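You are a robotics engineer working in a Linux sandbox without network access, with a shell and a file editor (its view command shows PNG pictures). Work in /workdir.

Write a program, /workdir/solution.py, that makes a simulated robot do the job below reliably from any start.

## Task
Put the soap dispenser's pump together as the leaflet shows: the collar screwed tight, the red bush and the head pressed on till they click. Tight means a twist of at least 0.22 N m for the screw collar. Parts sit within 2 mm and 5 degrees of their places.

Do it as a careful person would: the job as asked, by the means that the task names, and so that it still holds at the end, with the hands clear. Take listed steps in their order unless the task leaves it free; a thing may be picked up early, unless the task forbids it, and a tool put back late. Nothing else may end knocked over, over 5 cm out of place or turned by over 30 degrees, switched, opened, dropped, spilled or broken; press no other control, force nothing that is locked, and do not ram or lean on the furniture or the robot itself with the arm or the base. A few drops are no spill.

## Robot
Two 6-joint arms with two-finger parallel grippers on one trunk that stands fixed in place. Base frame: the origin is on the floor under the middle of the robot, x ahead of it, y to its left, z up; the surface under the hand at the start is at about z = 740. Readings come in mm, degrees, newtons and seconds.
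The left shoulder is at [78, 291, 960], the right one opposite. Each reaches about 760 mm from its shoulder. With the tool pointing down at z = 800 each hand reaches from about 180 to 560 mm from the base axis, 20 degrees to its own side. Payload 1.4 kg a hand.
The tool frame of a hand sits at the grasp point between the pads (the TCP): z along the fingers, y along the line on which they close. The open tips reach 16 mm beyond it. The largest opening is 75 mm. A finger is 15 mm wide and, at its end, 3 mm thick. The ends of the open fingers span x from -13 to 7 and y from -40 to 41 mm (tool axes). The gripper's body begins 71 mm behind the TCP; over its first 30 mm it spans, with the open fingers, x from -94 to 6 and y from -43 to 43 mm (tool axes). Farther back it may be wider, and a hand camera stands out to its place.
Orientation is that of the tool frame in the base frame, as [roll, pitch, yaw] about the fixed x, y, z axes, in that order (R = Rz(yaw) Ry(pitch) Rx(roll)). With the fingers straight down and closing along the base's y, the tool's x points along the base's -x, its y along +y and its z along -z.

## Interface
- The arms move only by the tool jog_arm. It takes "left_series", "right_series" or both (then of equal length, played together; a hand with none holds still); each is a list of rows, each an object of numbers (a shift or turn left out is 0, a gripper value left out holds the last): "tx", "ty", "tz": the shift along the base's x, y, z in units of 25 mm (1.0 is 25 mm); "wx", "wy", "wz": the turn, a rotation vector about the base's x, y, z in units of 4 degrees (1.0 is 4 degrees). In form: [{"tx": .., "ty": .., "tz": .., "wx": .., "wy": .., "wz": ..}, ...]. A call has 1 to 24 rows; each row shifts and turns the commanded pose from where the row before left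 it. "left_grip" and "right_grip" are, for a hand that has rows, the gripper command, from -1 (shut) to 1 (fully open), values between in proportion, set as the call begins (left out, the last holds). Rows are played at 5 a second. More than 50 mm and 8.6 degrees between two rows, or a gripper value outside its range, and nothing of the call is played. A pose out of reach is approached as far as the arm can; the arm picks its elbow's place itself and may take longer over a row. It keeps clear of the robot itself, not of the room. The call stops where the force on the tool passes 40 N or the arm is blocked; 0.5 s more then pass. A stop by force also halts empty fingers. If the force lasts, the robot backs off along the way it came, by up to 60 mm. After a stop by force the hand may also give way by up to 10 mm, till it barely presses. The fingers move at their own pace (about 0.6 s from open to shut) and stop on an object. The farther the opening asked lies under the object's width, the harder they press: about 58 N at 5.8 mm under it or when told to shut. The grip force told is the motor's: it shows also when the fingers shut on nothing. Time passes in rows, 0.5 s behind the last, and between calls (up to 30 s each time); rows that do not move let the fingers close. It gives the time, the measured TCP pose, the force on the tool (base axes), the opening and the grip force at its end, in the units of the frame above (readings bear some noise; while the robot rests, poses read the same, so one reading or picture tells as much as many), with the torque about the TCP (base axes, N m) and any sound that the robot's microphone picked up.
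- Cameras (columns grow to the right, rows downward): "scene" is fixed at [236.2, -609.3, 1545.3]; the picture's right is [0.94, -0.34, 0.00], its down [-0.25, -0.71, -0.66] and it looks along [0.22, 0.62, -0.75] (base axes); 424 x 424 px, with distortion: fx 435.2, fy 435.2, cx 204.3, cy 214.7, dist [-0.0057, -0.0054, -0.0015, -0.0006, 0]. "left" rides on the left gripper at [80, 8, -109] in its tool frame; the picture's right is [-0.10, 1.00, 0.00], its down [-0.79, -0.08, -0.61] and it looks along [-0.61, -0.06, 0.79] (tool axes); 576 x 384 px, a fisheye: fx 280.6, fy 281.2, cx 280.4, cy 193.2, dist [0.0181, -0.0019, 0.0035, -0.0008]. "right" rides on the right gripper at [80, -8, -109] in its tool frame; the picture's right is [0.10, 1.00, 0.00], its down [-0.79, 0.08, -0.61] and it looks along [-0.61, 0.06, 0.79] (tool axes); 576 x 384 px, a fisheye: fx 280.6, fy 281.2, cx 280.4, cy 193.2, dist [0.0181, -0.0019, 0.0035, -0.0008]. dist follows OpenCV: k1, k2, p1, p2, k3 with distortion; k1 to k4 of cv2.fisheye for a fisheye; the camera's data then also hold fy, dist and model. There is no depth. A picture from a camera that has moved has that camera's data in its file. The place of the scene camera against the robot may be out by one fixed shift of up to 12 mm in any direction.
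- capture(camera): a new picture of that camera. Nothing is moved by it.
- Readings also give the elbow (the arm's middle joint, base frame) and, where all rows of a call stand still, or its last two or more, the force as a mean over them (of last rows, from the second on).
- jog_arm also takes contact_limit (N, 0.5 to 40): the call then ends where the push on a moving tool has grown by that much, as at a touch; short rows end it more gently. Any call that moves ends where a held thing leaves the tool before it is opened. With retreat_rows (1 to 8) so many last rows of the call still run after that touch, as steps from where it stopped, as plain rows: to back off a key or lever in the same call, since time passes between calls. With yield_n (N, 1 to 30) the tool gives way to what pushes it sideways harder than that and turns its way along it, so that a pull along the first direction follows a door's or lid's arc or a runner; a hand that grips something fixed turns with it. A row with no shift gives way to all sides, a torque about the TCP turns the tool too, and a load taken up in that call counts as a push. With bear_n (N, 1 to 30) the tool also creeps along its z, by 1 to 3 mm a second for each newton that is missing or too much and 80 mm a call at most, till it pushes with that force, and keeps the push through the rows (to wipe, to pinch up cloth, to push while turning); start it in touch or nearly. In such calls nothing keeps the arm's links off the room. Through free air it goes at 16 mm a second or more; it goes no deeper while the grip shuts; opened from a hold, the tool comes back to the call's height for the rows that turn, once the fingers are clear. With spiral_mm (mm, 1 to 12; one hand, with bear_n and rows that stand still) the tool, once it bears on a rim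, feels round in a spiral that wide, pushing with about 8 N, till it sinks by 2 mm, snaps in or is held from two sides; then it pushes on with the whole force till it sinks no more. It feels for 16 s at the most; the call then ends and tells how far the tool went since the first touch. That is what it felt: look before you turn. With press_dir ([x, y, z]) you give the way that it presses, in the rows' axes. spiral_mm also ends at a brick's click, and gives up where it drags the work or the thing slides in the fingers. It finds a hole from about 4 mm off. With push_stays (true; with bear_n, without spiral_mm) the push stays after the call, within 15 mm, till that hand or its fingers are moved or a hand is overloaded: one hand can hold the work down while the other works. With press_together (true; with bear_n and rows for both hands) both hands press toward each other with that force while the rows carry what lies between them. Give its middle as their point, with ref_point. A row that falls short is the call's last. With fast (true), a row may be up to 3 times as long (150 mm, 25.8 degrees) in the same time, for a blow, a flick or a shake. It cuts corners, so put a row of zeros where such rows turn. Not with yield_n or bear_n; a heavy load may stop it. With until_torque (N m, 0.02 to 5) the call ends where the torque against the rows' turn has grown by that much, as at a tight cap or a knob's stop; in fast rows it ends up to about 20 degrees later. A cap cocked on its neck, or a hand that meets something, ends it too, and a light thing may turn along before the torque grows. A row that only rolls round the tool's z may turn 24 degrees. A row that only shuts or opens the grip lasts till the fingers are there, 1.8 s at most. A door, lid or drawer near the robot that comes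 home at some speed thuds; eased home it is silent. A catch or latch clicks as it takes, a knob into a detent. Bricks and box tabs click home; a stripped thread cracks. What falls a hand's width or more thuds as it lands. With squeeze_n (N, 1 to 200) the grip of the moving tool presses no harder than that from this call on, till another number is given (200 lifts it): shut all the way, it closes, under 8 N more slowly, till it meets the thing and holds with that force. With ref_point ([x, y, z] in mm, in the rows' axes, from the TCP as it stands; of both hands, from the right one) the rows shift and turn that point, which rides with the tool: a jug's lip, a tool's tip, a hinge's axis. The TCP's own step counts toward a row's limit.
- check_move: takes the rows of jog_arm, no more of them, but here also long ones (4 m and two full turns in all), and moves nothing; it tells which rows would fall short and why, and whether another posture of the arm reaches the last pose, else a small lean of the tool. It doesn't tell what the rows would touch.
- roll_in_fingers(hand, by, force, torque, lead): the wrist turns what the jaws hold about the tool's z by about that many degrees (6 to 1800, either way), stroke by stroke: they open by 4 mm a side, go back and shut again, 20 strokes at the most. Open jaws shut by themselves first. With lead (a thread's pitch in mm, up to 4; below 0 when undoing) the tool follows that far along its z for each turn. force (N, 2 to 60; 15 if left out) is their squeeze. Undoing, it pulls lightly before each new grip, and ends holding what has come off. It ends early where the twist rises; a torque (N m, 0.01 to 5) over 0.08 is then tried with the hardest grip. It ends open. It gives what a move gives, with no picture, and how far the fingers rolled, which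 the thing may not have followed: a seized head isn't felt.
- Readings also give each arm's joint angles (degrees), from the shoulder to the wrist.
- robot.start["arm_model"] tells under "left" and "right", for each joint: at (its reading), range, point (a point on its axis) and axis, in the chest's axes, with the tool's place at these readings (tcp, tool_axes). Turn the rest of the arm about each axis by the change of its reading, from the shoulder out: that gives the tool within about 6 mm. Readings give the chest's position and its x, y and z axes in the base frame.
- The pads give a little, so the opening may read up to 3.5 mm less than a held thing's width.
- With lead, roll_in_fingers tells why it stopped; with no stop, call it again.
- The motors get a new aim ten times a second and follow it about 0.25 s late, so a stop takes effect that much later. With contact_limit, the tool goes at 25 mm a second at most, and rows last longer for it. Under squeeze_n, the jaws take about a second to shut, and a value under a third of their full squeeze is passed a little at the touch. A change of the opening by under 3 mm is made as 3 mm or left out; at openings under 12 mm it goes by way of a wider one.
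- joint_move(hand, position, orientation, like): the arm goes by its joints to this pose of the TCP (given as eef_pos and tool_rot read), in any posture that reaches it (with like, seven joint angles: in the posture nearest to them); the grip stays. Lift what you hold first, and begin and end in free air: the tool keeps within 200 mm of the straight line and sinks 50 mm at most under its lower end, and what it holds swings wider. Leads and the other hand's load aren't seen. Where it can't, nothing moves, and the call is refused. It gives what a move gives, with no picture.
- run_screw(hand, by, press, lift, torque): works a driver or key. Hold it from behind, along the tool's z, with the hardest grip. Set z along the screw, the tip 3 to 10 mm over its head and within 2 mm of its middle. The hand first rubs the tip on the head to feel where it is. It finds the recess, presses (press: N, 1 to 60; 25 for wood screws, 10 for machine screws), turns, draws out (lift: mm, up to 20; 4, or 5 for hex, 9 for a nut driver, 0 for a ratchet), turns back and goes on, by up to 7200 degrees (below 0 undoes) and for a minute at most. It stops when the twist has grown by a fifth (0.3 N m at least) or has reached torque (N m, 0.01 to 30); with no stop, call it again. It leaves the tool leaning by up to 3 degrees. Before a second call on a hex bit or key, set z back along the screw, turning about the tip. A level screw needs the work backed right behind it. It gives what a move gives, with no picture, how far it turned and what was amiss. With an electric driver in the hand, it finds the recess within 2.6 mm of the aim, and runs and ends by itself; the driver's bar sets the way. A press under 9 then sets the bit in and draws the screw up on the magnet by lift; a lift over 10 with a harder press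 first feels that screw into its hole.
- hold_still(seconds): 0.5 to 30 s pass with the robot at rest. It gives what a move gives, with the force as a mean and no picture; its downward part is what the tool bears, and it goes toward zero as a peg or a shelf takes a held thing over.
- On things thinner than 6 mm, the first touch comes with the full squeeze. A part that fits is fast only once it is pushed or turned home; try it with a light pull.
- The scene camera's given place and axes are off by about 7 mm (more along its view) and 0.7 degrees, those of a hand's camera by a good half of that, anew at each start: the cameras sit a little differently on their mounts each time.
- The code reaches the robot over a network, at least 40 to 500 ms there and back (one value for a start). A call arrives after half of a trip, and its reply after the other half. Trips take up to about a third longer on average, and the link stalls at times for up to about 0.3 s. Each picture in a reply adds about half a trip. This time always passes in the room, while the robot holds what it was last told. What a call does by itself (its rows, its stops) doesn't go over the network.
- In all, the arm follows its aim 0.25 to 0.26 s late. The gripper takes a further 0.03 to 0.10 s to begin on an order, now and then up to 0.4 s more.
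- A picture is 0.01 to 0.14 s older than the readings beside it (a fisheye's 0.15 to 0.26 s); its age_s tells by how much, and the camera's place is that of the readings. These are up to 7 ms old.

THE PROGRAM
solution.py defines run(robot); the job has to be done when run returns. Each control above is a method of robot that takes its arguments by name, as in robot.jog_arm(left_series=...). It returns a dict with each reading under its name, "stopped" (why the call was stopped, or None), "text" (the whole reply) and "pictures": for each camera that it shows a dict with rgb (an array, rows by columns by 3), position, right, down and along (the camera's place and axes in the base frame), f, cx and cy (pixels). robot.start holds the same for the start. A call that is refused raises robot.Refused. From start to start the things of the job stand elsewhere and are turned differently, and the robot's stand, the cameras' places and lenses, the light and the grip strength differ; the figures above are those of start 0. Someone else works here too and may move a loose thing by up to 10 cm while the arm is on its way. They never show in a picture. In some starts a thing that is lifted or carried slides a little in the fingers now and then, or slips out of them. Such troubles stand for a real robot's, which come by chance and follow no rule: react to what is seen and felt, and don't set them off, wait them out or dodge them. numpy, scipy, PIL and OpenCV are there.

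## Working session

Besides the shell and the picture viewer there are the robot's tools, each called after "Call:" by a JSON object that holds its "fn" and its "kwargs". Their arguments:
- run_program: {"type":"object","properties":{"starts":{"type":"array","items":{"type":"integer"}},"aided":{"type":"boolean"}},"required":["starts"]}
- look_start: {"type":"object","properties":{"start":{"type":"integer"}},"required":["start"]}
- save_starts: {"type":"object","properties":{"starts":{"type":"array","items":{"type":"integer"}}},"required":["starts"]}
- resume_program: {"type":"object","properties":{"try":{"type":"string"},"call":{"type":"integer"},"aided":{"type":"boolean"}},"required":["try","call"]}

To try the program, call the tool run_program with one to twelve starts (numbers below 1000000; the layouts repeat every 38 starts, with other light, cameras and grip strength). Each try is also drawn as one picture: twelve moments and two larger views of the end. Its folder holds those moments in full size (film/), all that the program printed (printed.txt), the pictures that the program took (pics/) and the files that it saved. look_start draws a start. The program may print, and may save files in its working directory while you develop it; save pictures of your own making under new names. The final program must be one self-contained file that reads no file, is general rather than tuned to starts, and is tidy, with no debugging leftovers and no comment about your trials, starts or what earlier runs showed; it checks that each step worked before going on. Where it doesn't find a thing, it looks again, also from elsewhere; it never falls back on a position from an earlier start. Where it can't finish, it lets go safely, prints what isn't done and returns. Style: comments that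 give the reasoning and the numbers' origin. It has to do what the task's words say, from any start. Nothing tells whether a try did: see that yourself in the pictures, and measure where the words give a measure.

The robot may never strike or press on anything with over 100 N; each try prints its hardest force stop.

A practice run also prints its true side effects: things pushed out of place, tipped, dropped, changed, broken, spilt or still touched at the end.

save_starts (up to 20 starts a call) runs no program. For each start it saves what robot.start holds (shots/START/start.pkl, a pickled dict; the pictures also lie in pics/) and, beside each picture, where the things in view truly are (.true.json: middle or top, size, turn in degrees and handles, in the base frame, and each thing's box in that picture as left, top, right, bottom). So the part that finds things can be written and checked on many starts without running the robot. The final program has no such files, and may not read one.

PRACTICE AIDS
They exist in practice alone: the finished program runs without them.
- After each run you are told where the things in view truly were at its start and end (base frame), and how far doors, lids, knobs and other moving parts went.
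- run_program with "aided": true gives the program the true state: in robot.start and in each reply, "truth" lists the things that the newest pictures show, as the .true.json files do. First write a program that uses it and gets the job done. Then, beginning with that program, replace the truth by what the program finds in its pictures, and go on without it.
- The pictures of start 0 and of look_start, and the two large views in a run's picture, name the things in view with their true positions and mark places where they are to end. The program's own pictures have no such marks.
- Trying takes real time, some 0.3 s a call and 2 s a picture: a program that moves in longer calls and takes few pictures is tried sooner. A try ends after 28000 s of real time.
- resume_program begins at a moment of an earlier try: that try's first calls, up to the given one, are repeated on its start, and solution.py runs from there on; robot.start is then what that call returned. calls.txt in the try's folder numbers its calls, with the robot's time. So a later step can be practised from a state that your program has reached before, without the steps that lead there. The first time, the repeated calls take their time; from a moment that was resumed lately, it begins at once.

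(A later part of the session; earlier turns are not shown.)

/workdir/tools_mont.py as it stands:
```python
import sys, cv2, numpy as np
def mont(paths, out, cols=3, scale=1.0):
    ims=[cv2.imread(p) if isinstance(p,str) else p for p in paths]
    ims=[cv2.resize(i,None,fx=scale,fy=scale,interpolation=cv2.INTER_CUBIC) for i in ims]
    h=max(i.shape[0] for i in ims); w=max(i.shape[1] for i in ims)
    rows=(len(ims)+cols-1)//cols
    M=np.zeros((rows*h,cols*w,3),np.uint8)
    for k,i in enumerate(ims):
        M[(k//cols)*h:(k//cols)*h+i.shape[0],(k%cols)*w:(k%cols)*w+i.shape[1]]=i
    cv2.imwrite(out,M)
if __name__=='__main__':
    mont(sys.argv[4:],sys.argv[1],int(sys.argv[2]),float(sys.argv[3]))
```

View /workdir/tmp/m.png

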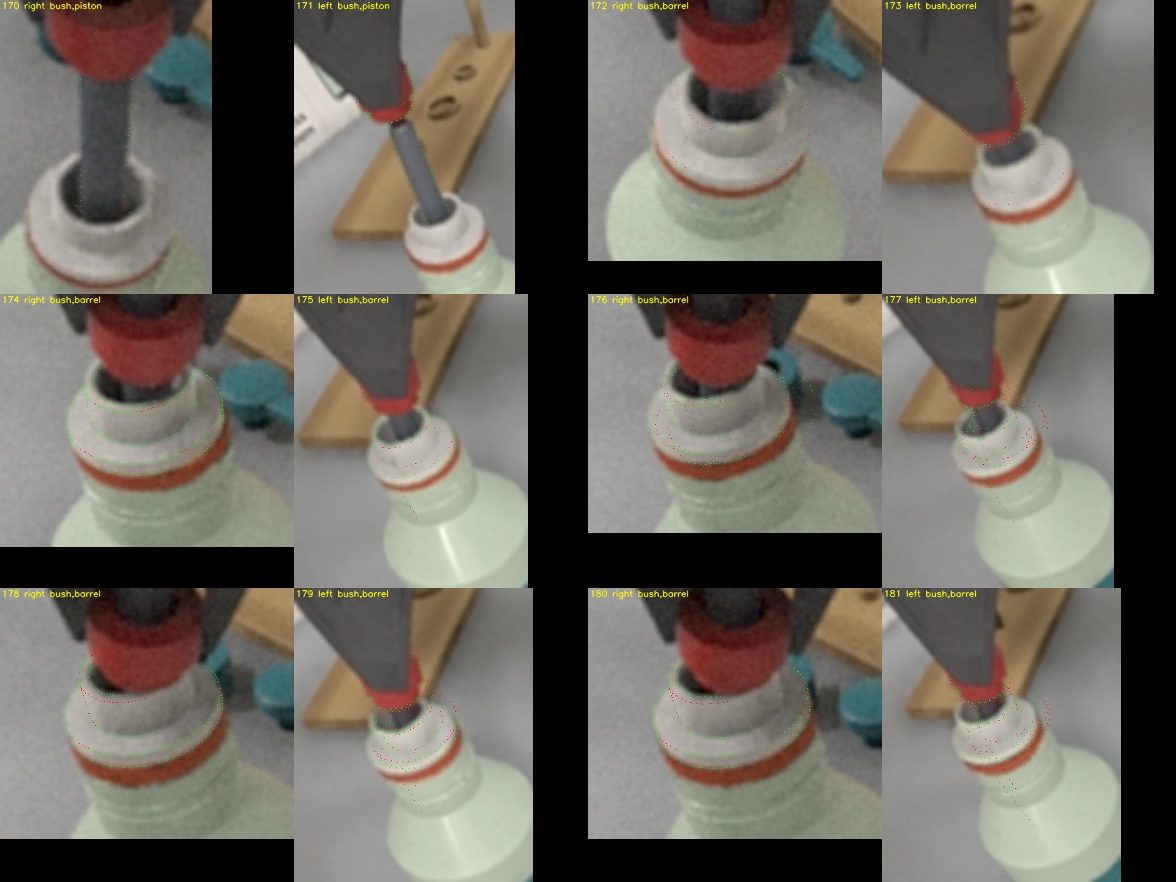

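```bash
cd /workdir && cat src/h_eyes.py src/f_arm.py
```

```text
# ======================================================================================
# Looking: pictures go into the belief.
# ======================================================================================

def sight_blockers(arm, camera, skip=()):
    """Everything that may stand in the way of a camera at this pose, in its frame."""
    belief, back = arm.belief, inverse(camera)
    things = [(SHAPES[name], belief.at(name)) for name in SHAPES if belief.chain(name)[-1] and name not in skip]
    return [(solids, back @ T) for solids, T in things + [(gripper(arm.other.opening), arm.other.tool)]] + [
        (gripper(arm.opening), inverse(belief.values[arm.side + ' mount']))]


def landmarks(belief, but=None):
    return [name for name in ('long', 'short', 'bottle') if belief.frames.get(name) == 'room' and name != but]


def learn_mount(arm, view):
    """The fingers' outline tells how the camera sits on the hand.  Only their ends are alike."""
    belief = arm.belief
    seen = belief.fixed(np.eye(4)).seen_from(belief.own(arm.side + ' mount'))
    fit = Fit(view, gripper(arm.opening), seen.T, belief.doubt(seen),
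              trusted=lambda rows: (rows[:, 2] > -44) & on_rim(rows) & (np.abs(rows[:, 2] + 12.9) > 0.01))
    if fit.share > 0.6:
        belief.learn(seen, fit.info, fit.pull)
    return fit


def fit_thing(arm, view, name, noise=0.0):
    belief = arm.belief
    camera = belief.camera(arm.side)
    seen = belief.where(name).seen_from(camera)
    blockers = sight_blockers(arm, camera.T, [name])
    return seen, Fit(view, SHAPES[name], seen.T, belief.doubt(seen) + noise, blockers)


def finger_noise(held, *deviations):
    """A covariance in a held thing's own axes, from deviations in the tool's axes about the point
    of its axis that is nearest to the middle of the pads."""
    A = adjoint(inverse(held) @ pose(carry(held, carry(inverse(held), 11 * EZ) * EZ)))
    return A @ spread(*deviations) @ A.T


def shift_noise(belief, name):
    """How far a thing may have shifted unnoticed: in the fingers, on the bottle or over the table.
    Between flat pads it can slide and pivot, but hardly lean; the soft ring can."""
    frame, middle = belief.frames[name], pose(SHAPES[name][0].middle)
    if frame in SIDES:
        return finger_noise(belief.values[name], *((4, 3, 4, 9, 12, 9) if name == 'ring' else (4, 0.6, 4, 3, 12, 3)))
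    if frame != 'room':
        return adjoint(middle) @ spread(1, 1, 3, 3, 3, 9) @ adjoint(middle).T
    A = adjoint(middle @ pose(R=belief.at(name)[:3, :3].T))
    return A @ spread(6, 6, 0.2, 0.3, 0.3, 5) @ A.T


def unmoved(arm, view):
    """Whether a hand's load shows within 0.6 pixels of where it did when it was last learnt from.
    Such a picture has the same errors as that one, so it has nothing more to teach."""
    if arm.last_seen is None:
        return False
    T, share = arm.last_seen
    blockers = sight_blockers(arm, arm.belief.camera(arm.side).T, [arm.load])
    fit = Fit(view, SHAPES[arm.load], T, np.zeros((6, 6)), blockers)
    moved = fit.count and np.sqrt(np.mean((fit.outline.project(T)[2] @ gap(T, fit.T)) ** 2))
    log('      still', arm.load, fit.count, 'share %.2f was %.2f moved %.2f' % (fit.share, share, moved))
    return fit.share > share - 0.2 and moved < 0.6


def follow_shift(arm, view, name, fit):
    """If a thing fits poorly, looks for it a little and then much farther off.  A wider search
    finds false fits as well, so it has to explain clearly more of the picture; all the more for
    the other hand's load, which its fingers may hide but for a sliver."""
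    least = 0.8 if name == arm.other.load else 0.65
    for scale in (1 / 16, 1):
        if fit.count < 15 or fit.share > 0.75 and fit.surprise < 4:
            break
        noise = scale * shift_noise(arm.belief, name)
        wider = fit_thing(arm, view, name, noise)[1]
        gain = wider.share * wider.count / (fit.share * fit.count + 1e-6)
        if wider.share > least and wider.surprise < 4 and gain > (1.12 if fit.surprise < 4 else 0.93):
            arm.belief.loosen(name, noise)
            fit = wider
    return fit


def look(arm, names, view=None, steady=()):
    """Takes a picture and learns from each of the named things that is found about where the belief
    has it.  Returns name: True (found), False (not there) or None (out of sight, or too dim to tell)."""
    view, found = view or arm.photo(), {}
    for name in names:
        if name == arm.load and unmoved(arm, view):
            found[name] = True
            continue
        seen, fit = fit_thing(arm, view, name)
        if name not in steady:
            fit = follow_shift(arm, view, name, fit)
        if fit.count < 15 or 0.45 < fit.share <= 0.6 and fit.surprise < 3:
            found[name] = None
        else:
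            found[name] = bool(fit.share > 0.6 and fit.surprise < 4)
        if found[name]:
            arm.belief.learn(seen, fit.info, fit.pull)
            if name == arm.load:
                arm.last_seen = fit.T, fit.share
    return found


def table_grey(picture):
    """The table's colour in this camera: the commonest near-grey where the table should be."""
    view = View(picture, (100, 100, 100))
    camera = pose(picture['position'], np.c_[picture['right'], picture['down'], picture['along']])
    spots = np.array([(x, y, TABLE) for x in range(220, 640, 8) for y in range(-450, 450, 8)])
    pixels = view.pixel(carry(inverse(camera), spots))
    # The gripper fills the lower middle of the picture.
    pixels = pixels[view.shows(pixels) & (pixels[:, 1] < 150 + 0.4 * np.abs(pixels[:, 0] - 280))]
    colours = sample(view.rgb, pixels[None])[0] + 1
    grey = np.median(colours, 0)
    for _ in range(3):
        ratio = np.log(colours / grey)
        grey = np.median(colours[(np.ptp(ratio, axis=1) < 0.12) & (np.abs(ratio.mean(1)) < 0.4)], 0)
    return grey


def vantage(arm, points, headings, best_heading, distances, dips, bodies=(), avoid=None):
    """A posture from which the arm's camera sees all the points past its own fingers and past the
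    bodies.  `headings` and `dips` are directions of sight to choose from; `avoid` holds postures
    of the other arm to keep clear of."""
    middle, mount = np.mean(points, 0), arm.belief.values[arm.side + ' mount']
    options = np.array([(h, dip, d, aside, pitch) for h in headings for dip in dips for d in distances
                        for aside in (-40, -25, 0, 25, 40) for pitch in range(45 - dip, 90 - dip, 10)], float)
    turns = {key: hand_turn(*key) for key in {(h + aside, pitch) for h, _, _, aside, pitch in options}}
    tools = np.tile(np.eye(4), (len(options), 1, 1))
    tools[:, :3, :3] = [turns[h + aside, pitch] for h, _, _, aside, pitch in options]
    h, dip = np.radians(options[:, :2].T)
    sight = np.c_[np.cos(h) * np.cos(dip), np.sin(h) * np.cos(dip), -np.sin(dip)]
    tools[:, :3, 3] = middle - options[:, 2:3] * sight - tools[:, :3, :3] @ mount[:3, 3]
    q = arm.motors_for(tools)
    cost = (options[:, 2] / 10 + np.abs(options[:, 0] - best_heading) / 5 + np.abs(options[:, 1] - np.median(dips)) / 5
            + np.abs(options[:, 3]) / 25 + np.abs(q[:, 4]) / 40)
    hand = [(gripper(OPEN), np.eye(4))]
    for k in np.argsort(cost)[:np.isfinite(cost).sum()]:
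        local = carry(inverse(tools[k]), points)
        seen = unit(carry(inverse(mount), local))
        # The picture spans 39 degrees up and down and 57 to the sides.
        if (np.abs(seen[:, :2]) > (0.75, 0.56)).any() or hidden(local, mount[:3, 3], hand).any():
            continue
        if hidden(points, carry(tools[k], mount[:3, 3]), bodies).any():
            continue
        if any(clearance(arm, q[k:k + 1], opening, mind_other=False)[0] < 16 for opening in (OPEN, arm.opening)):
            continue
        if avoid is None or all(apart(arm, q[k:k + 1], opening, avoid)[0] > 20 for opening in (OPEN, arm.opening)):
            return q[k]
    return None


# ======================================================================================
# Moving an arm.
# ======================================================================================

class Trouble(Exception):
    """A step didn't work; the text says how."""


# Friction stops each motor this far short of its aim, give or take SCATTER (degrees).
DEAD_BAND = np.array([0.19, 0.48, 0.40, 0.28, 0.31, 0.25])
SCATTER = 0.13
STIFFNESS = np.array([80, 80, 80, 10, 10, 10])      # N m a radian, from pressing on the table
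OPEN = 75.0


def between(A, B, share):
    """The pose part of the way from A to B, on a straight line."""
    return nudge(A, share * gap(A, B))


def ramp_to(a, b, pace, turning=6.5):
    """Even steps from one posture to another: `pace` mm and `turning` degrees of the tool at most."""
    tools = links(a + (b - a) * np.linspace(0, 1, 5)[:, None])[:, 6]
    steps = np.array([gap(A, B) for A, B in zip(tools, tools[1:])])
    count = int(4 * max(norm(steps[:, :3]).max() / pace, norm(steps[:, 3:]).max() / turning, np.abs(b - a).max() / 40)) + 1
    return a + (b - a) * np.arange(1, count + 1)[:, None] / count


class Arm:
    """Moves are planned in the motors' angles and handed over as rows of tool steps, so that each
    joint's dead band can be made up for by itself."""

    def __init__(self, side, robot, belief):
        self.side, self.robot, self.belief = side, robot, belief
        self.other, self.grey, self.clicked = None, None, False
        self.load, self.width = None, 0     # what the fingers hold, and how wide it is there
        self.last_seen = None               # the load's last fit in this hand's camera: pose and share
        self.note(robot.start)
        self.aim = self.q.copy()        # where the motors were last told to go
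        self.sag = np.zeros(6)          # how far the bottle's weight holds the motors back
        self.shy = 0.0                  # further room that the robot has asked for between the arms

    @property
    def q(self):
        return self.belief.motors[self.side]

    @property
    def tool(self):
        return self.belief.at(self.side)

    def note(self, reply):
        """Takes the readings of a reply.  The joint angles are rounded to 0.1 degree, which is
        0.7 mm at the tool, so they are refined by the tool's and the elbow's readings."""
        side, mirror = self.side, 1 if self.side == 'right' else -1
        a = reply[side + '_joint angles']
        rough = np.array([mirror * a[0], a[1], a[3], a[4], mirror * (a[5] - 90), mirror * a[6]])
        roll, pitch, yaw = reply[side + '_tool_rot']
        read = pose(np.subtract(reply[side + '_eef_pos'], SHOULDERS[side]),
                    turn(yaw * EZ) @ turn(pitch * EY) @ turn(roll * EX))
        elbow = np.subtract(reply[side + '_elbow'], SHOULDERS[side])

        def misses(step):
            frames = links(rough + step)
            off = gap(read, frames[6])
            return np.r_[step / 0.04, off[:3] / 0.1, off[3:] / 0.04, (frames[2, :3, 3] - elbow) / 0.1]

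        self.belief.move(side, rough - np.linalg.lstsq(slopes(misses, 6), misses(np.zeros(6)), rcond=None)[0])
        self.opening = reply[side + '_grip_width']
        self.force = np.array(reply.get(side + '_mean force', reply[side + '_wrist_force']))
        self.clicked |= 'snap' in str(reply.get('heard'))
        self.reply = reply

    def motors_for(self, T):
        """The motors' angles that truly put the tool at T (or a stack); NaN where none do."""
        true = joints_for(inverse(self.belief.values[self.side + ' base']) @ T)
        q = true
        for _ in range(2):
            q = q + true - self.belief.true_joints(self.side, q)
        return np.where(((q > RANGES[:, 0]) & (q < RANGES[:, 1])).all(-1, keepdims=True), q, np.nan)

    def frames(self, q):
        return self.belief.values[self.side + ' base'] @ links(self.belief.true_joints(self.side, q))

    def play(self, aims, opening=None, **options):
        """Sends the motors through the aims, one a row.  Returns whether `until_torque` stopped it;
        any other stop is a trouble."""
        if opening is not None:
            options[self.side + '_grip'] = float(np.clip(2 * opening / OPEN - 1, -1, 1))
        aims = [q for a, b in zip([self.aim, *aims], aims) for q in ramp_to(a, b, 44, 7.5)]
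        for first in range(0, len(aims), 24):
            batch = np.array([self.aim, *aims[first:first + 24]])
            tools = links(batch)[:, 6]
            steps = [np.r_[(B - A)[:3, 3] / 25, turn_vector(B[:3, :3] @ A[:3, :3].T) / 4]
                     for A, B in zip(tools, tools[1:])]
            rows = [dict(zip(('tx', 'ty', 'tz', 'wx', 'wy', 'wz'), step.tolist())) for step in steps]
            try:
                self.note(self.robot.jog_arm(**{self.side + '_series': rows}, **options))
            except self.robot.Refused as refusal:
                raise Trouble('a move was refused: %s' % refusal)
            self.aim = batch[-1]
            # After a stop, or a row that fell short, the robot's own aim is about where the arm is.
            why = self.reply['stopped'] or 'short by' in self.reply['text'] and 'a pose was out of reach'
            if why:
                self.aim = self.q
                self.shy += 3 * ('the other arm' in self.reply['text'])
                if 'torque grew' in why:
                    return True
                raise Trouble(why.split(';')[0])
        return False

    def relax(self):
        """Stops pushing on whatever the hand touches."""
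        self.play([self.q + self.sag] * 3)

    def make_up(self, short):
        """The robot adds up the steps to an aim of its own, which drifts from ours by some millimetres.
        That shows in what the motors fall short by, unless the bottle's weight is the cause."""
        if self.load == 'bottle':
            self.sag = self.sag + np.clip(0.5 * short, -1, 1)
        else:
            self.aim = self.aim - 0.3 * np.clip(short, -0.5, 0.5)

    def strain_for(self, q, push, twist=0.0):
        """How far beyond the postures q the motors must aim to push the load straight down with
        `push` N, and to twist it clockwise with `twist` N m.  Aiming lower would not do: the
        wrist is so much softer than the arm that the hand would swerve."""
        point = self.belief.values[self.load][:3, 3] if self.load else 15 * EZ
        levers = adjoint(pose(-point)) @ joint_levers(q)
        down = -self.frames(q)[6, 2, :3]
        return np.degrees((np.degrees(push * down @ levers[:3]) / 1000 + twist * down @ levers[3:]) / STIFFNESS)

    def follow(self, path, pace=30.0, free=True, push=0.0, **options):
        """Goes through motor angles, `pace` mm a row at most, leading each joint by its dead band.
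        Unless it is meant to touch something, the arm has to get there."""
        aims = []
        for a, b in zip([self.q, *path], path):
            way = np.clip((b - a) / 0.1, -1, 1)
            aims += [q + self.sag + way * DEAD_BAND + (push and self.strain_for(q, push)) for q in ramp_to(a, b, pace)]
        stopped = self.play(aims + aims[-1:], **options)
        if free:
            short = path[-1] - self.q
            missed = (joint_levers(self.q) @ short) / (2 if self.load == 'bottle' else 1)
            if norm(missed[:3]) > 18 or norm(missed[3:]) > 4:
                log('SHORT', self.side, path[-1], self.q, self.other.q)
                self.relax()
                self.aim = self.q + self.sag
                raise Trouble('the %s arm fell short of its aim' % self.side)
            self.make_up(short * (np.abs(b - a) > 0.3))
        return stopped

    def straight(self, goal, start=None):
        """Motor angles along the straight line to the tool pose `goal`."""
        start = self.tool if start is None else start
        step = gap(start, goal)
        count = int(max(norm(step[:3]) / 10, norm(step[3:]) / 5)) + 1
        return self.motors_for(np.array([between(start, goal, k / count) for k in range(1, count + 1)]))

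    def line(self, goal, pace=15.0, **options):
        path = self.straight(goal)
        if np.isnan(path).any():
            raise Trouble('a straight move leaves the reach of the arm')
        return self.follow(path, pace, **options)

    def step_joints(self, change):
        """A small move of some joints, while the others rest in the middle of their dead bands."""
        way, start = np.sign(change), self.q
        change = change + (way * SLACK + self.belief.slack[self.side]) * (way != 0)
        aim = start + change + self.sag + way * DEAD_BAND
        self.play([(self.aim + aim) / 2, aim])
        self.make_up(start + change - self.q)

    def settle(self, goal, tip, across=0.4, along=1.0, tilt=1.0, axis=EZ, tries=10):
        """Brings the tool's point `tip` to where it is in the pose `goal`, within tolerances across
        and along an axis of the room.  Every joint that moves adds its scatter, so each step
        takes the few joints that promise the least error.  Returns whether it got there."""
        to_axis = swing(axis, EZ)
        for attempt in range(tries + 1):
            T = self.tool
            into = to_axis @ T[:3, :3]
            weigh = np.diag(1 / np.array([across, across, along, tilt, tilt, 5 * tilt]))
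            weigh = weigh @ np.kron(np.eye(2), into) @ adjoint(pose(-tip))
            miss = weigh @ gap(T, goal)
            if max(norm(miss[:2]), abs(miss[2]), norm(miss[3:])) < 1:
                return True
            if attempt == tries:
                return False
            levers, best = weigh @ joint_levers(self.q), (np.inf, None)
            for chosen in (np.arange(1, 64)[:, None] >> np.arange(6)) % 2 > 0:
                A, change = levers[:, chosen], np.zeros(6)
                change[chosen] = np.linalg.solve(A.T @ A + 1e-3 * np.eye(chosen.sum()), A.T @ miss)
                # Scatter counts half: an unlucky step can be taken again.
                cost = norm(miss - levers @ change) ** 2 + 0.5 * SCATTER ** 2 * np.sum(A * A)
                best = min(best, (cost, change), key=lambda option: option[0])
            self.step_joints(best[1])

    def fingers(self, opening, squeeze=None):
        options = {} if squeeze is None else {'squeeze_n': squeeze}
        self.play([self.aim] * (1 if squeeze is None else 6), opening, **options)

    def photo(self):
        picture = self.robot.capture(camera=self.side)['pictures'][self.side]
        return self.develop(picture)

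    def develop(self, picture):
        """A View that also remembers who took it, and in which posture."""
        view = View(picture, self.grey)
        view.arm, view.q = self, self.q
        view.hands = gripper(self.opening), (gripper(self.other.opening), self.other.tool)
        return view
```

```bash
cd /workdir && cat src/j_hands.py
```

```text
# ======================================================================================
# Taking a thing up, passing it from hand to hand, and setting it down.
# ======================================================================================

# How a thing is held to be put in: the height on it that the fingertips come down to, its width
# there, and the squeeze in N.  The rubber ring would go oval, so it is taken by its wall.
HOLDS = {'bottle': (127, 32, 40), 'ring': (6.3, 7, 12), 'barrel': (65, 31.5, 12),
         'tube': (64.5, 16, 12), 'ball': (2, 12, 8), 'spring': (22, 17, 12),
         'piston': (52, 9, 20), 'bush': (7.5, 21, 30), 'collar': (8, 41, 20), 'head': (13, 32, 30)}
WALL = 12.5         # from the ring's axis to the middle of the fingers
ACROSS = (3, 33)    # height and width for taking the ring from outside, which only serves to shift it
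# What lies on its side or upside down is first taken from its foot, so that the top stays free for
# the other hand: the heights that the fingertips may come up to, and the width there.
SPARES = {'bottle': [(75, 60)], 'ring': [(8.4, 7)], 'barrel': [(45, 21.6), (20, 21.6)], 'tube': [(45, 6)],
          'spring': [(17, 17)], 'piston': [(36, 9)], 'bush': [(10, 21), (5, 16)], 'collar': [(10, 41)],
          'head': [(10, 16)], 'ball': []}
HOVER = 35.0
STEEPEST = 56       # the most that the fingers may lean from a part's axis while it is put in

Grip = collections.namedtuple('Grip', 'cost arm T width opening')


def hand_on(floor, heading, pitch, aside=0):
    """The tool's pose, in a part's frame, with the lowest corner of the fingertips at `floor`.
    The corner is set off from the part's axis so that the axis crosses the pads."""
    R = hand_turn(heading, pitch)
    corner, sign = ((7, 0, 15.1), -1) if pitch >= 0 else ((-6, 0, 15.1), 1)
    off = sign * np.interp(abs(pitch), (0, 45, 90), (6, 0, -4))
    return pose(turn(heading * EZ) @ (off, aside, floor) - R @ corner, R)


def by_wall(name, width):
    return name == 'ring' and width < 10


def grips_on(name, floor, width, pitches, heading):
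    """Tool poses all round a part, and a cost for how far each one's pitch is from the handiest."""
    options = np.array([(heading + h, pitch, aside) for h in range(0, 360, 15) for pitch in pitches
                        for aside in ((WALL, -WALL) if by_wall(name, width) else (0,))])
    return np.array([hand_on(floor, *option) for option in options]), np.abs(np.abs(options[:, 1] - 5) - 10) / 15


def backed(T, distance):
    """Tool poses drawn back along the fingers."""
    return T @ pose(-distance * EZ)


def hand_balls(side, opening, T):
    balls = arm_balls(side, opening)[6]
    return np.einsum('nij,mj->nmi', T[:, :3, :3], balls[:, :3]) + T[:, None, :3, 3], balls[:, 3]


def openings_for(name, grips, width):
    """Openings to come in with, widest first, each with the grips in which the fingers then pass the
    part's own flanges and spout, and close on nothing else."""
    def passes(opening, back):
        return ball_clearance(*hand_balls('left', opening, backed(grips, back)), [(SHAPES[name], np.eye(4))]) > 0.2

    closes = by_wall(name, width) or passes(width + 3, 0)
    return [(width + play, closes & np.all([passes(width + play, back) for back in (0, 6, 14)], 0)) for play in (14, 8, 4.5)]


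def strain(q):
    """A cost that grows as the wrist leaves its middle and the joints near their ends."""
    margin = np.minimum(q - RANGES[:, 0], RANGES[:, 1] - q).min(-1)
    return np.nan_to_num(np.abs(q[..., 4]) / 20 + np.abs(q[..., 5]) / 60 + np.maximum(12 - margin, 0) / 3, nan=np.inf)


def rise_for(name):
    """How far a thing must rise to come free: the tube's stem is 60 mm deep in its holder."""
    return 72 if name == 'tube' else HOVER


def delivery(arm, name, grips):
    """The strain of holding a part over the bottle in each of the grips, turned as suits the arm best.
    The bottle's top is so high that a hand with its fingers straight down may not get there."""
    if name == 'bottle':
        return np.zeros(len(grips))
    tools = np.array([pose(arm.belief.at('bottle')[:3, 3], turn(h * EZ)) for h in range(0, 360, 15)])[:, None] @ grips
    return np.max([strain(arm.motors_for(shifted(tools, up * EZ))) for up in (SEATS[name].free, SEATS[name].above + 5)], 0).min(0)


def rate_grips(arms, name, grips, costs, width, deliver=False):
    """Those of the grips with which a hand can get at a thing and lift it, best first."""
    T, rated = arms[0].belief.at(name), []
    openings = openings_for(name, grips, width)
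    for arm in arms:
        stages = [backed(T @ grips, back) for back in (0, 6, 18, HOVER)] + [shifted(T @ grips, up * EZ) for up in (15, rise_for(name))]
        q = np.array([arm.motors_for(stage) for stage in stages])
        cost = costs + strain(q).max(0) + norm(T[:2, 3] - SHOULDERS[arm.side][:2]) / 200
        cost += 0.5 * delivery(arm, name, grips) if deliver else 0
        for k, (opening, passes) in enumerate(openings):
            some = np.flatnonzero(passes & np.isfinite(cost))
            room = np.array([clearance(arm, stage[some], opening, [name], mind_other=False) for stage in q])
            tight = np.maximum(6 - room[1:].min(0), 0) + 2 * np.maximum(1.5 - room[0], 0)
            rated += [Grip(cost[i] + 1.5 * k + more, arm, grips[i], width, opening)
                      for i, more, least in zip(some, tight, room.min(0)) if least > 0.3]
    return sorted(rated, key=lambda grip: grip.cost)


def choose_grip(arms, name):
    """A grip in which the thing can be put in; or else one from which the other hand can take it;
    or else any in which it can be brought to a better place."""
    belief, (floor, width, _) = arms[0].belief, HOLDS[name]
    uphill = np.degrees(np.arctan2(*belief.at(name)[2, 1::-1]))
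    direct = rate_grips(arms, name, *grips_on(name, floor, width, range(-35, STEEPEST, 10), uphill), width, True)
    if direct and direct[0].cost < 15:
        return direct[0]
    spares = []
    for top, span in SPARES[name]:
        grips, costs = grips_on(name, -top, span, range(-90, 91, 10), -uphill)
        spares += rate_grips(arms, name, pose(R=turn(180 * EX)) @ grips, 0 * costs, span)
    rated, tried = [(grip.cost, grip) for grip in direct[:1]], []
    for grip in sorted(spares, key=lambda grip: grip.cost):
        if len(tried) < 25 and len(rated) < 8 and all(angle(grip.T[:3, 2], T[:3, 2]) > 8 or arm is not grip.arm for arm, T in tried):
            tried.append((grip.arm, grip.T))
            rated += [(grip.cost + 5 + taken.cost, grip) for taken, _ in meetings(grip.arm, name, grip.T, grip.width)[:1]]
    if not rated:
        floor, width = ACROSS if name == 'ring' else (floor, width)
        others = rate_grips(arms, name, *grips_on(name, floor, width, range(-90, 91, 10), uphill), width)
        if name == 'head':
            # Its spout may lie across the way.  From the spout's end to its back it is 57 mm long.
            grips = np.array([hand_on(12, 90 * way, pitch, -12.6 * way) for way in (1, -1) for pitch in range(-35, STEEPEST, 3)])
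            others += rate_grips(arms, name, grips, np.zeros(len(grips)), 57)
        rated = [(grip.cost, grip) for grip in others + spares]
    if not rated:
        raise Trouble('no hand can get at the ' + name)
    return min(rated, key=lambda pair: pair[0])[1]


def clasp(name, grip):
    """The shut fingers leave a thing as it was, but for bringing it to their middle.  The ring's
    wall is pinched where it is soft, and the ring tips by up to 13 degrees."""
    arm, belief, soft = grip.arm, grip.arm.belief, by_wall(name, grip.width)
    held = inverse(arm.tool) @ belief.at(name)
    belief.attach(name, arm.side, finger_noise(held, *((1, 2, 1.5, 8, 4, 5) if soft else (0.3, 4, 0.3, 5, 1.5, 5))))
    arm.load, arm.width, arm.last_seen = name, grip.width, None
    if not soft:
        middle = belief.own(name) @ pose(carry(inverse(held), 11 * EZ) * EZ)
        across, off = middle.T[1, :3], middle.T[1, 3] - inverse(grip.T)[1, 3]
        H = np.array([np.r_[across, 0, 0, 0] / 0.15, np.r_[0, 0, 0, np.cross(EZ, across)] / 1.0])
        belief.learn(middle, H.T @ H, -H.T @ (off / 0.15, np.degrees(across[2]) / 1.0))


def grasp(name, grip):
    """Comes in along the fingers, looking on the way, and shuts them on the thing."""
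    arm, belief = grip.arm, grip.arm.belief
    log('grasp', name, arm.side, 'cost %.1f' % grip.cost, 'opening', grip.opening, 'pitch %.0f' % angle(-grip.T[:3, 2], EZ))
    arm.fingers(grip.opening)
    travel(arm, arm.motors_for(backed(belief.at(name) @ grip.T, HOVER)))
    planned = belief.at(name)
    for back in (14, 0):
        found = look(arm, [name] + landmarks(belief, name))[name]
        if found is False or norm(gap(planned, belief.at(name))[:3]) > 12:
            raise Trouble('the %s is not where it was' % name)
        arm.line(backed(belief.at(name) @ grip.T, back))
    look(arm, [name])
    ok = arm.settle(belief.at(name) @ grip.T, 13 * EZ, across=1.0, along=0.7, tilt=2.5, axis=belief.at(name)[:3, 2])
    log('   at grip', ok, gap(arm.tool, belief.at(name) @ grip.T))
    arm.fingers(0, HOLDS[name][2])
    log('   shut', arm.opening, arm.reply[arm.side + '_grasp_force'])
    # The pads give, so the opening reads up to 3.5 mm less than the width; the ring gives far more.
    if not (-20 if (name, grip.width) == ('ring', ACROSS[1]) else -4) < arm.opening - grip.width < 2.5:
        arm.fingers(grip.opening)
        raise Trouble('the fingers did not close on the ' + name)
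    clasp(name, grip)


def sees_load(arm):
    return look(arm, [arm.load])[arm.load]


def take_hold(arms, name):
    """Shuts a hand on a thing.  Returns its arm."""
    grip = choose_grip(arms, name)
    arm = grip.arm
    make_way(arm, arm.motors_for(np.array([backed(arm.belief.at(name) @ grip.T, back) for back in (0, HOVER)])))
    grasp(name, grip)
    return arm


def pick(arms, name):
    arm = take_hold(arms, name)
    arm.line(shifted(arm.tool, rise_for(name) * EZ))
    return arm


def fingertips(arm):
    """The height on the load that the fingers come down to."""
    corners = [(x, y * (arm.opening / 2 + 1), 15.1) for x in (7, -6) for y in (1, -1)]
    return carry(inverse(arm.belief.values[arm.load]), corners)[:, 2].min()


def held_well(arm):
    """Whether the load can be put in as it is held."""
    floor, width, _ = HOLDS[arm.load]
    lean = angle(-arm.belief.values[arm.load][:3, 2], EZ)
    log('   in hand', arm.load, 'lean %.0f tips %.1f opening %.1f' % (lean, fingertips(arm), arm.opening), arm.belief.values[arm.load][:3, 3])
    fits = arm.load == 'ball' or lean < STEEPEST + 6 and fingertips(arm) > floor - 5 and arm.opening < width + 3
    return fits and np.isfinite(delivery(arm, arm.load, inverse(arm.belief.values[arm.load])[None])[0])


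def meetings(giver, name, given, width):
    """Ways for the other hand to take a part that the giver holds with its tool at `given` in the
    part's frame: a list of (the taker's Grip, the giver's posture), empty if there is none."""
    taker, (floor, taken_width, _) = giver.other, HOLDS[name]
    grips, costs = grips_on(name, floor, taken_width, (0, 15, 30), np.degrees(np.arctan2(*given[1::-1, 1])))
    costs += 0.5 * delivery(taker, name, grips)

    def hand_gaps(own, other):
        centres, radii = hand_balls(taker.side, own[0], backed(grips, own[1]))
        theirs, sizes = hand_balls(giver.side, other[0], backed(given[None], other[1]))
        return ((cdist(centres.reshape(-1, 3), theirs[0]) - sizes).min(1).reshape(len(grips), -1) - radii).min(1)

    # How the two hands clear each other depends on the grips alone: as the taker comes in and
    # shuts, and as the giver opens and leaves.
    shut = np.min([hand_gaps((taken_width, 0), other) for other in ((width, 0), (width + 7, 0), (width + 7, 15))], 0)
    options = []
    for k, (opening, passes) in enumerate(openings_for(name, grips, taken_width)):
        gaps = np.min([shut] + [hand_gaps((opening, back), (width, 0)) for back in (0, 12, HOVER)], 0)
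        options += [Grip(costs[i] + k + 2 * max(5 - gaps[i], 0), taker, grips[i], taken_width, opening)
                    for i in np.flatnonzero(passes & (gaps > 1) & np.isfinite(costs))]
    options = sorted(options, key=lambda grip: grip.cost)[:16]
    if not options:
        return []

    # Where they meet is drawn by lot from the space in front of the robot, low places preferred.
    lot = np.random.default_rng(0)
    parts = np.tile(np.eye(4), (12000, 1, 1))
    parts[:, :3, :3] = Rotation.random(len(parts), lot).as_matrix()
    parts[:, :3, 3] = lot.uniform((300, -130, 850), (520, 130, 1020), (len(parts), 3))
    q = np.array([giver.motors_for(backed(parts @ given, back)) for back in (0, HOVER)])
    own = strain(q).max(0) + (parts[:, 2, 3] - 850) / 100
    some = np.argsort(own)[:min(800, np.isfinite(own).sum())]
    theirs = np.array([[taker.motors_for(backed(parts[some] @ grip.T, back)) for grip in options] for back in (0, HOVER)])
    cost = own[some] + strain(theirs).max(0) + [[grip.cost] for grip in options]
    for k, i in zip(*np.unravel_index(np.argsort(cost, None)[:min(300, np.isfinite(cost).sum())], cost.shape)):
        grip, postures = options[k], q[:, some[i]]
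        room = min(clearance(arm, stages, OPEN, [name], mind_other=False).min() for arm, stages in ((giver, postures), (taker, theirs[:, k, i])))
        if room > 20 and apart(taker, theirs[:, k, i], grip.opening, postures[:1], width).min() > 1:
            return [(grip._replace(cost=cost[k, i]), postures[0])]
    return []


def hand_over(giver):
    """Passes the load to the other hand, which takes it the right way round.  Returns whether
    there was a way to."""
    name, taker = giver.load, giver.other
    ways = meetings(giver, name, inverse(giver.belief.values[name]), giver.width)
    if not ways:
        return False
    grip, posture = ways[0]
    make_way(giver, posture[None])
    travel(giver, posture, 25)
    sees_load(giver)
    grasp(name, grip)
    giver.load, giver.sag = None, np.zeros(6)
    giver.fingers(giver.width + 7)
    giver.line(backed(giver.tool, HOVER))
    travel(giver, HOME[giver.side])
    return True


def upright_at(arm, R, point):
    """The tool's pose nearest to the rotation R that holds the load upright with its foot at a point."""
    held = arm.belief.values[arm.load]
    R = swing(R @ held[:3, 2], EZ) @ R
    return pose(point - R @ held[:3, 3], R)


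def choose_heading(arm, point, rise, skip=()):
    """The hand's best rotation for holding its load upright at a point and `rise` above it."""
    first = upright_at(arm, arm.tool[:3, :3], point)[:3, :3]
    tools = np.array([upright_at(arm, turn(h * EZ) @ first, point) for h in range(0, 360, 6)])
    q = np.array([arm.motors_for(shifted(tools, up * EZ)) for up in (0, rise)])
    room = np.min([clearance(arm, stage, skip=skip, mind_other=False) for stage in q], 0)
    cost = np.where(room > 3, strain(q).max(0) + np.maximum(12 - room, 0) / 3, np.inf)
    if not np.isfinite(cost.min()):
        raise Trouble('the %s arm cannot bring the %s there' % (arm.side, arm.load))
    return tools[cost.argmin(), :3, :3]


def release(arm, frame, noise, rise=HOVER):
    arm.belief.attach(arm.load, frame, noise)
    play, arm.load = 7 if by_wall(arm.load, arm.width) else 9, None
    arm.fingers(arm.width + play)
    # Fingers that are stopped on their way open would lift what they press on.
    if arm.opening < arm.width + play - 3:
        arm.fingers(arm.opening - 0.5)
    arm.sag = np.zeros(6)
    arm.line(shifted(arm.tool, rise * EZ))


def landing(arm, R, spot):
    """The tool's pose with the rotation R in which the load touches the table at a spot."""
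    name = arm.load
    T = pose(R=R) @ arm.belief.values[name]
    return pose(np.r_[spot - carry(T, middle_of(name))[:2], TABLE - carry(T, lowest(name, T))[2]], R)


def choose_landing(arm, spot):
    """The hand's rotation for setting its load down: so that it stands, or else lies flat.  The
    ring and the collar are so squat that they drop back onto their feet from 45 degrees."""
    name, held = arm.load, arm.belief.values[arm.load]
    pitches = np.arange(-36, 61, 3)
    tilts = angle(np.array([hand_turn(0, pitch) @ held[:3, 2] for pitch in pitches]), EZ)
    falls = np.minimum(tilts * (0.25 if name in ('ring', 'collar') else 1), 13 + np.abs(tilts - 90))
    for k in np.argsort(falls * (name != 'ball') + np.abs(pitches - 15) / 20):
        R = hand_turn(0, pitches[k])
        first = landing(arm, swing(R @ held[:3, 2], EZ) @ R if tilts[k] < 8 else R, spot)
        tools = np.array([pose(np.r_[spot, 0], turn(h * EZ)) @ shifted(first, -np.r_[spot, 0]) for h in range(0, 360, 10)])
        q = np.array([arm.motors_for(shifted(tools, up * EZ)) for up in (0, HOVER)])
        room = np.min([clearance(arm, stage, arm.width + 9, mind_other=False) for stage in q], 0)
        cost = np.where(room > 0.5, strain(q).max(0) + np.maximum(8 - room, 0) / 3, np.inf)
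        if np.isfinite(cost.min()):
            return tools[cost.argmin(), :3, :3]
    raise Trouble('the %s arm cannot set the %s down' % (arm.side, name))


def set_down(arm, spot):
    """Puts the load on the table and lets go."""
    belief, name = arm.belief, arm.load
    # The first picture over the spot may show that the load hangs otherwise than was thought.
    for _ in range(2):
        R = choose_landing(arm, spot)
        above = arm.motors_for(shifted(landing(arm, R, spot), HOVER * EZ))
        make_way(arm, above[None])
        travel(arm, above, 25)
        look(arm, [name] + landmarks(belief))
    goal = landing(arm, R, spot)
    arm.line(shifted(goal, 6 * EZ))
    arm.settle(shifted(goal, 4 * EZ), belief.values[name][:3, 3], across=5, along=2, tilt=1.2)
    arm.line(shifted(goal, -4 * EZ), 3, free=False)
    log('   down', belief.at(name)[:3, 3], 'tilt %.0f' % angle(belief.at(name)[:3, 2], EZ), arm.force)
    release(arm, 'room', spread(3, 3, 2, 2, 2, 2))
```

```bash
cd /workdir && awk '/CHECKPOINT bush/,/CHECKPOINT collar/' runs/050_start17/log.txt | grep -v "fit long\|fit bottle\|File\|still" | sed 's/  */ /g' | cut -c1-150 | head -70
```

```text
CHECKPOINT bush call 341 real 560 cpu 106
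 look #140 left call 344
 fit short 173 share 0.03 surprise 3.8 [-1.83 -1.8 -1.24 -0.34 0.2 0.07]
 fit short* 182 share 0.03 surprise 2.8 [-1.6 -2.79 -1.05 -0.23 0.13 1.46]
 fit short* 92 share 0.04 surprise 4.2 [-13.31 -20.21 -0.38 -0.11 0.06 5.52]
 look #141 left call 346
 fit short 165 share 0.11 surprise 4.7 [ 0.27 2.33 0.72 0.33 -0.11 0.02]
 fit short* 167 share 0.12 surprise 2.1 [ 0.47 1.97 0.57 0.09 -0.07 1.24]
 fit short* 167 share 0.10 surprise 1.9 [ 1.11 2.94 0.23 0.56 -0.22 0.81]
 try bush [463.39 16.79 743.65] 0.26 30.0 -> 30.0 0.00 0.00
 try bush [463.53 3.79 746.32] 0.25 60.0 -> 58.0 0.43 0.24
 try bush [469.06 10.01 750.6 ] 0.34 90.0 -> 90.0 0.00 0.00
 try bush [459.49 7.3 756.73] 0.28 120.0 -> 122.0 0.00 0.00
 try bush [458. 1.25 755.1 ] 0.26 180.0 -> 178.0 0.45 0.29
 locate bush 2 0.45
 look #142 left call 348
 fit short 413 share 0.23 surprise 1.1 [ 0.24 -0.48 -0.37 -0.05 -0.07 0.06]
 fit short* 415 share 0.39 surprise 6.9 [ 1.29 -10.12 -1.39 -0.04 0.1 -0.54]
 fit short* 418 share 0.45 surprise 3.8 [ 0.83 -16.41 -1.27 -0.27 0.26 -3.53]
 look #143 left call 350
 fit short 391 share 0.25 surprise 0.8 [ 0.41 -0.32 -0.06 0. 0.01 0.03]
 fit short* 394 share 0.36 surprise 4.7 [ 1.4 -7.39 -2.45 -0.34 0.02 0.1 ]
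 fit short* 387 share 0.42 surprise 7.4 [ -0.14 -11.19 -4.04 -1.7 1.25 -0.31]
 look #144 left call 352
 fit short 302 share 0.28 surprise 1.7 [ 0.38 -0.56 -0.12 -0.01 -0.05 0.14]
 fit short* 310 share 0.58 surprise 6.4 [ 2.53 -9.44 -0.95 -0.12 0.17 -0.53]
 fit short* 352 share 0.75 surprise 4.2 [ 0.26 -21.98 -0.4 0.22 0.35 -7.31]
 look #145 left call 354
 fit short 463 share 0.23 surprise 1.8 [ 0.65 -0.41 -0.47 -0.02 0.05 -0.01]
 fit short* 471 share 0.40 surprise 6.5 [ 1.43 -10.1 -0.85 -0.09 -0.09 -0.04]
 fit short* 468 share 0.46 surprise 5.9 [ 0.63 -19.45 -1.7 -1.17 0.52 -4.93]
 look #146 left call 356
 fit short 500 share 0.22 surprise 3.0 [ 0.51 -0.32 -0.62 -0. -0.23 0.26]
 fit short* 483 share 0.37 surprise 6.2 [ 0.01 -9.05 -1.29 -0.33 0.02 0.27]
 fit short* 465 share 0.37 surprise 9.2 [ -0.25 -15.99 -1.42 -2.84 0.32 -0.96]
 look #147 left call 358
 fit short 412 share 0.28 surprise 2.3 [ 0.48 -0.73 -0.69 -0.06 -0.17 0.12]
 fit short* 418 share 0.41 surprise 5.3 [ 0.41 -7.11 -1.55 -0.21 -0.05 0.25]
 fit short* 422 share 0.45 surprise 3.2 [ 0.5 -13.12 -1.14 -0.07 -0.11 -2.67]
 look #148 right call 362
 fit short 255 share 0.42 surprise 4.5 [-0.76 -2.97 -1.17 -0.1 -0.03 0.38]
 fit short* 256 share 0.49 surprise 4.2 [-1.21 -6.56 -0.53 -0.06 0.02 1.21]
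 fit short* 247 share 0.46 surprise 2.1 [-0.9 -9.2 -0.24 -0.45 0.02 0.22]
 look #149 right call 364
 fit short 37 share 0.36 surprise 1.0 [ 0.38 0.12 -0.44 -0.01 -0. -0.02]
 fit short* 37 share 0.32 surprise 1.1 [ 1.58 0.21 -0.22 -0.01 0.01 -0.54]
 fit short* 24 share 0.47 surprise 2.6 [ 2.93 -6.55 -0.09 0.01 0.06 -11.32]
 look #150 right call 366
 fit short 168 share 0.52 surprise 2.5 [-2.3 -1.86 1.37 -0.05 0.23 0.27]
 fit short* 173 share 0.56 surprise 3.1 [-3.58 -4.97 0.9 -0.17 0.24 0.01]
 fit short* 173 share 0.58 surprise 1.9 [-4.62 -5.66 0.42 -0.29 0.44 -0.74]
 look #151 right call 368
 fit short 236 share 0.31 surprise 2.2 [-0.37 -0.54 -0.22 -0.1 -0.23 0.12]
 fit short* 229 share 0.34 surprise 4.3 [-1.92 -6.59 -0.85 -0.21 -0.15 1.19]
 fit short* 199 share 0.52 surprise 6.0 [ -5.5 -32.74 -0.49 -0.62 -0.5 -0.67]
 look #152 right call 370
 fit short 385 share 0.33 surprise 2.5 [-1.04 -1.32 0.12 -0.16 0.08 0.29]
 fit short* 385 share 0.47 surprise 4.6 [-3.06 -7.19 -0.64 -0.13 0.02 0.37]
 fit short* 385 share 0.48 surprise 2.2 [-3.68 -8.48 -0.94 -0.27 0.02 -0.38]
 look #153 right call 372
 fit short 290 share 0.38 surprise 3.7 [-1.59 -2.04 -0.05 -0.1 -0.05 0.36]
 fit short* 287 share 0.57 surprise 4.6 [-3.44 -6.68 -0.61 -0.11 0.02 -0.02]
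 fit short* 284 share 0.62 surprise 2.2 [ -3.03 -11.25 -0.44 -0.27 0.1 -2. ]
 try bush [468.25 39. 752. ] 0.29 0.0 -> 1.0 0.74 0.31
 try bush [464.61 35.73 755.65] 0.29 30.0 -> 24.0 0.70 0.31
 try bush [474.79 39. 758.32] 0.26 60.0 -> 60.0 0.73 0.31
 try bush [474.79 33.47 762.6 ] 0.27 90.0 -> 98.0 0.75 0.28
 try bush [458.2 40.75 768.73] 0.28 120.0 -> 103.0 0.69 0.31
 try bush [470.13 42.27 770.37] 0.28 150.0 -> 153.0 0.67 0.33
 try bush [470. 37.25 767.1 ] 0.25 180.0 -> 179.0 0.64 0.30
```

```bash
cd /workdir && grep -n "look #\|fit short \|CHECKPOINT\|grasp \|  down\|TROUBLE\|search\|locate" runs/050_start17/log.txt | awk '/look #/{l=$3" "$4" call "$6; next} /fit short/{if($4>30) print l, $4, $6; next} {print}' | cut -c1-110 | awk 'NR<=200' | awk '/CHECKPOINT|grasp|down|TROUBLE|search|locate/{printf "\n%s\n",$0; next}{printf "%s:%s ",$1,$NF}' | head -90; cat runs/050_start17/forces.txt | sort -k5 -n | head -3
```

```text
82:   search bottle 0.00 [0. 0. 0.] 0.0

89:   search barrel 0.92 [575.7  309.04 740.23] 1.0

95:   search collar 0.94 [ 366.73 -419.91  740.13] 0.0

102:   search head 0.92 [492.97 352.03 740.16] 0.0

109:   search ring 0.93 [545.29 -68.86 739.92] 0.0

117:   search bush 0.90 [577.54  91.48 739.67] 0.0

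119:   search ball 0.79 [416.83 263.75 740.02] 0.0

121:   search tube 0.87 [ 439.05 -358.34  752.15] 1.0

124:   search piston 0.85 [ 438.01 -295.83  752.21] 0.0

129:   search spring 0.96 [ 399.51 -236.25  752.13] 1.0

142:CHECKPOINT bottle call 26 real 146 cpu 36
#13:0.96 #14:0.95 #15:0.95 #16:0.95 #17:0.96 #18:0.97 #19:0.96 #20:0.98 #21:0.42 #22:0.99 #23:0.98 #24:0.94 
185:   search bottle 0.92 [664.54 125.01 740.05] 0.0
#26:0.96 
194:   locate bottle 2 1.00

199:grasp bottle left cost 5.9 opening 46 pitch 45
#31:0.12 #32:0.09 
227:   down [352.05  -2.2  741.4 ] tilt 1 [ 0.  -0.1  1.2]
#33:0.20 
240:   locate bottle 2 0.99

245:CHECKPOINT ring call 81 real 248 cpu 55
#35:0.25 #36:0.06 
261:   locate ring 2 0.97

265:grasp ring right cost 3.6 opening 21 pitch 25
#37:0.35 #38:0.34 
322:CHECKPOINT barrel call 119 real 301 cpu 64
#52:0.16 
336:   locate barrel 2 0.93

340:grasp barrel left cost 3.5 opening 45.5 pitch 25
#53:0.21 #54:0.10 
407:CHECKPOINT tube call 172 real 365 cpu 74

420:   locate tube 2 0.93

424:grasp tube right cost 2.8 opening 30 pitch 25
#71:0.00 
507:CHECKPOINT ball call 222 real 425 cpu 82
#90:0.31 #91:0.24 
521:   locate ball 2 0.88

525:grasp ball left cost 2.1 opening 26 pitch 15
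#92:0.19 #93:0.18 
592:CHECKPOINT spring call 264 real 468 cpu 90

604:   locate spring 2 1.25

608:grasp spring right cost 1.8 opening 31 pitch 15
#109:0.33 #110:0.35 
672:CHECKPOINT piston call 306 real 515 cpu 98
#124:0.37 
687:   locate piston 2 0.83

691:grasp piston right cost 2.4 opening 23 pitch 15
#126:0.26 #127:0.22 
749:CHECKPOINT bush call 341 real 560 cpu 106
#140:0.03 #141:0.11 
769:   locate bush 2 0.45
#142:0.23 #143:0.25 #144:0.28 #145:0.23 #146:0.22 #147:0.28 #148:0.42 #149:0.36 #150:0.52 #151:0.31 #152:0.33 #153:0.38 
851:   search bush 0.74 [467.34  39.42 752.1 ] 1.0
#154:0.16 #155:0.07 
873:   locate bush 2 0.79

877:grasp bush left cost 15.1 opening 20.5 pitch 90
#156:0.04 #157:0.06 
901:TROUBLE ('bush',) a straight move leaves the reach of the arm

908:grasp bush right cost 6.9 opening 35 pitch 15
#161:0.02 #162:0.00 
992:CHECKPOINT collar call 448 real 695 cpu 127
#179:0.26 
1006:   locate collar 2 0.91

1010:grasp collar right cost 1.9 opening 55 pitch 15

1068:CHECKPOINT screw call 489 real 739 cpu 133
right 21.505 30.654 134.586 -55.338 -16.346 65.388 21.495 30.639 134.164 -55.275 -15.783 65.174 0.0 0.0 0.0 0.0 0.0 0.0 0.8 -0.6 1.3 -0.03 0.0 0.04
right 21.502 30.65 134.58 -55.319 -16.27 65.399 21.532 30.654 134.272 -55.354 -15.841 65.3 0.0 0.0 0.0 0.0 0.0 0.0 0.78 -0.24 -0.02 0.0 0.01 0.03
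right 19.192 22.871 141.94 -55.234 -17.586 62.382 19.551 23.019 141.873 -54.658 -16.913 62.812 0.0 0.0 0.0 0.0 0.0 0.0 0.2 0.3 -1.9 0.06 0.06 -0.01
```

```bash
cd /workdir && sed -n 186,232p runs/050_start17/log.txt | sed 's/  */ /g' | cut -c1-150; ls runs/050_start17/pics | sed -n 28,40p | tr '\n' ' '; python3 - <<'E'
import glob
from tools_mont import mont
fs=sorted(glob.glob('/workdir/runs/050_start17/pics/*.png'),key=lambda f:int(f.split('/')[-1].split('_')[0]))
mont([fs[k+2] for k in (26,27,28,29,30,31,32,33)],'/workdir/tmp/m.png',3,0.7)
E
```

```text
 look #25 left call 54
 fit long 0 share 0.00 surprise inf [0. 0. 0. 0. 0. 0.]
 fit short 0 share 0.00 surprise inf [0. 0. 0. 0. 0. 0.]
 look #26 left call 56
 fit long 309 share 0.85 surprise 3.3 [-0.17 1. 1.13 -0.21 -0.53 0.01]
 fit short 160 share 0.96 surprise 3.4 [-0.94 0.92 1.34 0.08 0.38 0.01]
 try bottle [659.32 124.76 740. ] 0.30 0.0 -> 0.0 1.00 0.55
 try bottle [663.44 127.33 740. ] 0.23 0.0 -> 0.0 1.00 0.52
 locate bottle 2 1.00
 look #26 left call 56
 fit bottle 377 share 1.01 surprise 1.1 [ 1.56 -0.34 -1.92 -0.29 0.29 0.32]
 bottle belief [663.19 125.24 810.93] tilt 0.0 sd [1.88 1.91 0.48] truth [665.0, 121.0, 811.0] 0 [740.0, 882.0]
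station [350. 0.] 6.5 4.75619053832874
grasp bottle left cost 5.9 opening 46 pitch 45
 look #27 left call 59
 fit bottle 356 share 0.96 surprise 1.5 [ 1.15 -2.18 -2.34 0.27 0.85 0.3 ]
 fit long 0 share 0.00 surprise inf [0. 0. 0. 0. 0. 0.]
 fit short 0 share 0.00 surprise inf [0. 0. 0. 0. 0. 0.]
 look #28 left call 61
 fit bottle 332 share 0.90 surprise 1.0 [ 0.66 -0.1 -1.61 0.48 0.93 0.09]
 fit long 0 share 0.00 surprise inf [0. 0. 0. 0. 0. 0.]
 fit short 0 share 0.00 surprise inf [0. 0. 0. 0. 0. 0.]
 look #29 left call 63
 fit bottle 330 share 0.81 surprise 1.0 [-1.24 0.01 -1.2 0.3 1.39 0.07]
 at grip True [-0.58 0.42 0.03 -0.55 0.57 -0.17]
 shut 32.4 32.6
 look #30 left call 67
 fit bottle 347 share 0.85 surprise 0.9 [ 1.41 1.15 -0.6 0.83 0.21 -0.1 ]
 in hand bottle lean 46 tips 126.5 opening 32.4 [ 97.12 1.19 104.03]
 look #31 left call 70
 still bottle 346 share 0.83 was 0.85 moved 0.23
 fit long 272 share 0.94 surprise 2.7 [ 1.29 2.26 3.01 0.28 -0.15 0.33]
 fit short 235 share 0.12 surprise 0.8 [ 0.27 0.31 -0.05 0.02 0.07 -0.06]
 fit short* 229 share 0.18 surprise 2.5 [-0.22 -2.33 -1.08 -0.2 -0.06 -0.16]
 fit short* 162 share 0.45 surprise 12.0 [ -0.23 -38.96 -3.8 -2.91 0.3 -2.71]
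 look #32 left call 72
 still bottle 348 share 0.87 was 0.85 moved 0.13
 fit long 268 share 0.97 surprise 1.6 [-0.69 0.68 0.31 0.11 0.11 0.18]
 fit short 206 share 0.09 surprise 1.6 [ 0.13 -0.49 -0.49 -0.03 0.03 -0.04]
 fit short* 202 share 0.13 surprise 1.8 [ 0.05 -2.08 -0.5 -0.16 0. -0.57]
 fit short* 123 share 0.47 surprise 10.0 [ -1.77 -50.69 -1.97 -1.58 0.25 2.75]
 down [352.05 -2.2 741.4 ] tilt 1 [ 0. -0.1 1.2]
 look #33 right call 79
 fit long 114 share 0.99 surprise 3.7 [-0.77 1.93 1.85 0.56 0.26 -0.02]
 fit short 232 share 0.20 surprise 2.6 [ 0.43 -0.09 -1.15 -0.05 0.04 -0.13]
 fit short* 252 share 0.29 surprise 7.2 [ 1.46 -9.99 -2.77 -0.14 -0.37 0.66]
 fit short* 246 share 0.30 surprise 4.5 [ 1.73 -11.3 -2.06 -0.47 -1.13 -0.99]
030_right.png 032_right.json 032_right.png 036_left.json 036_left.png 038_left.json 038_left.png 041_left.json 041_left.png 043_left.json 043_left.png 046_left.json 046_left.png 
```

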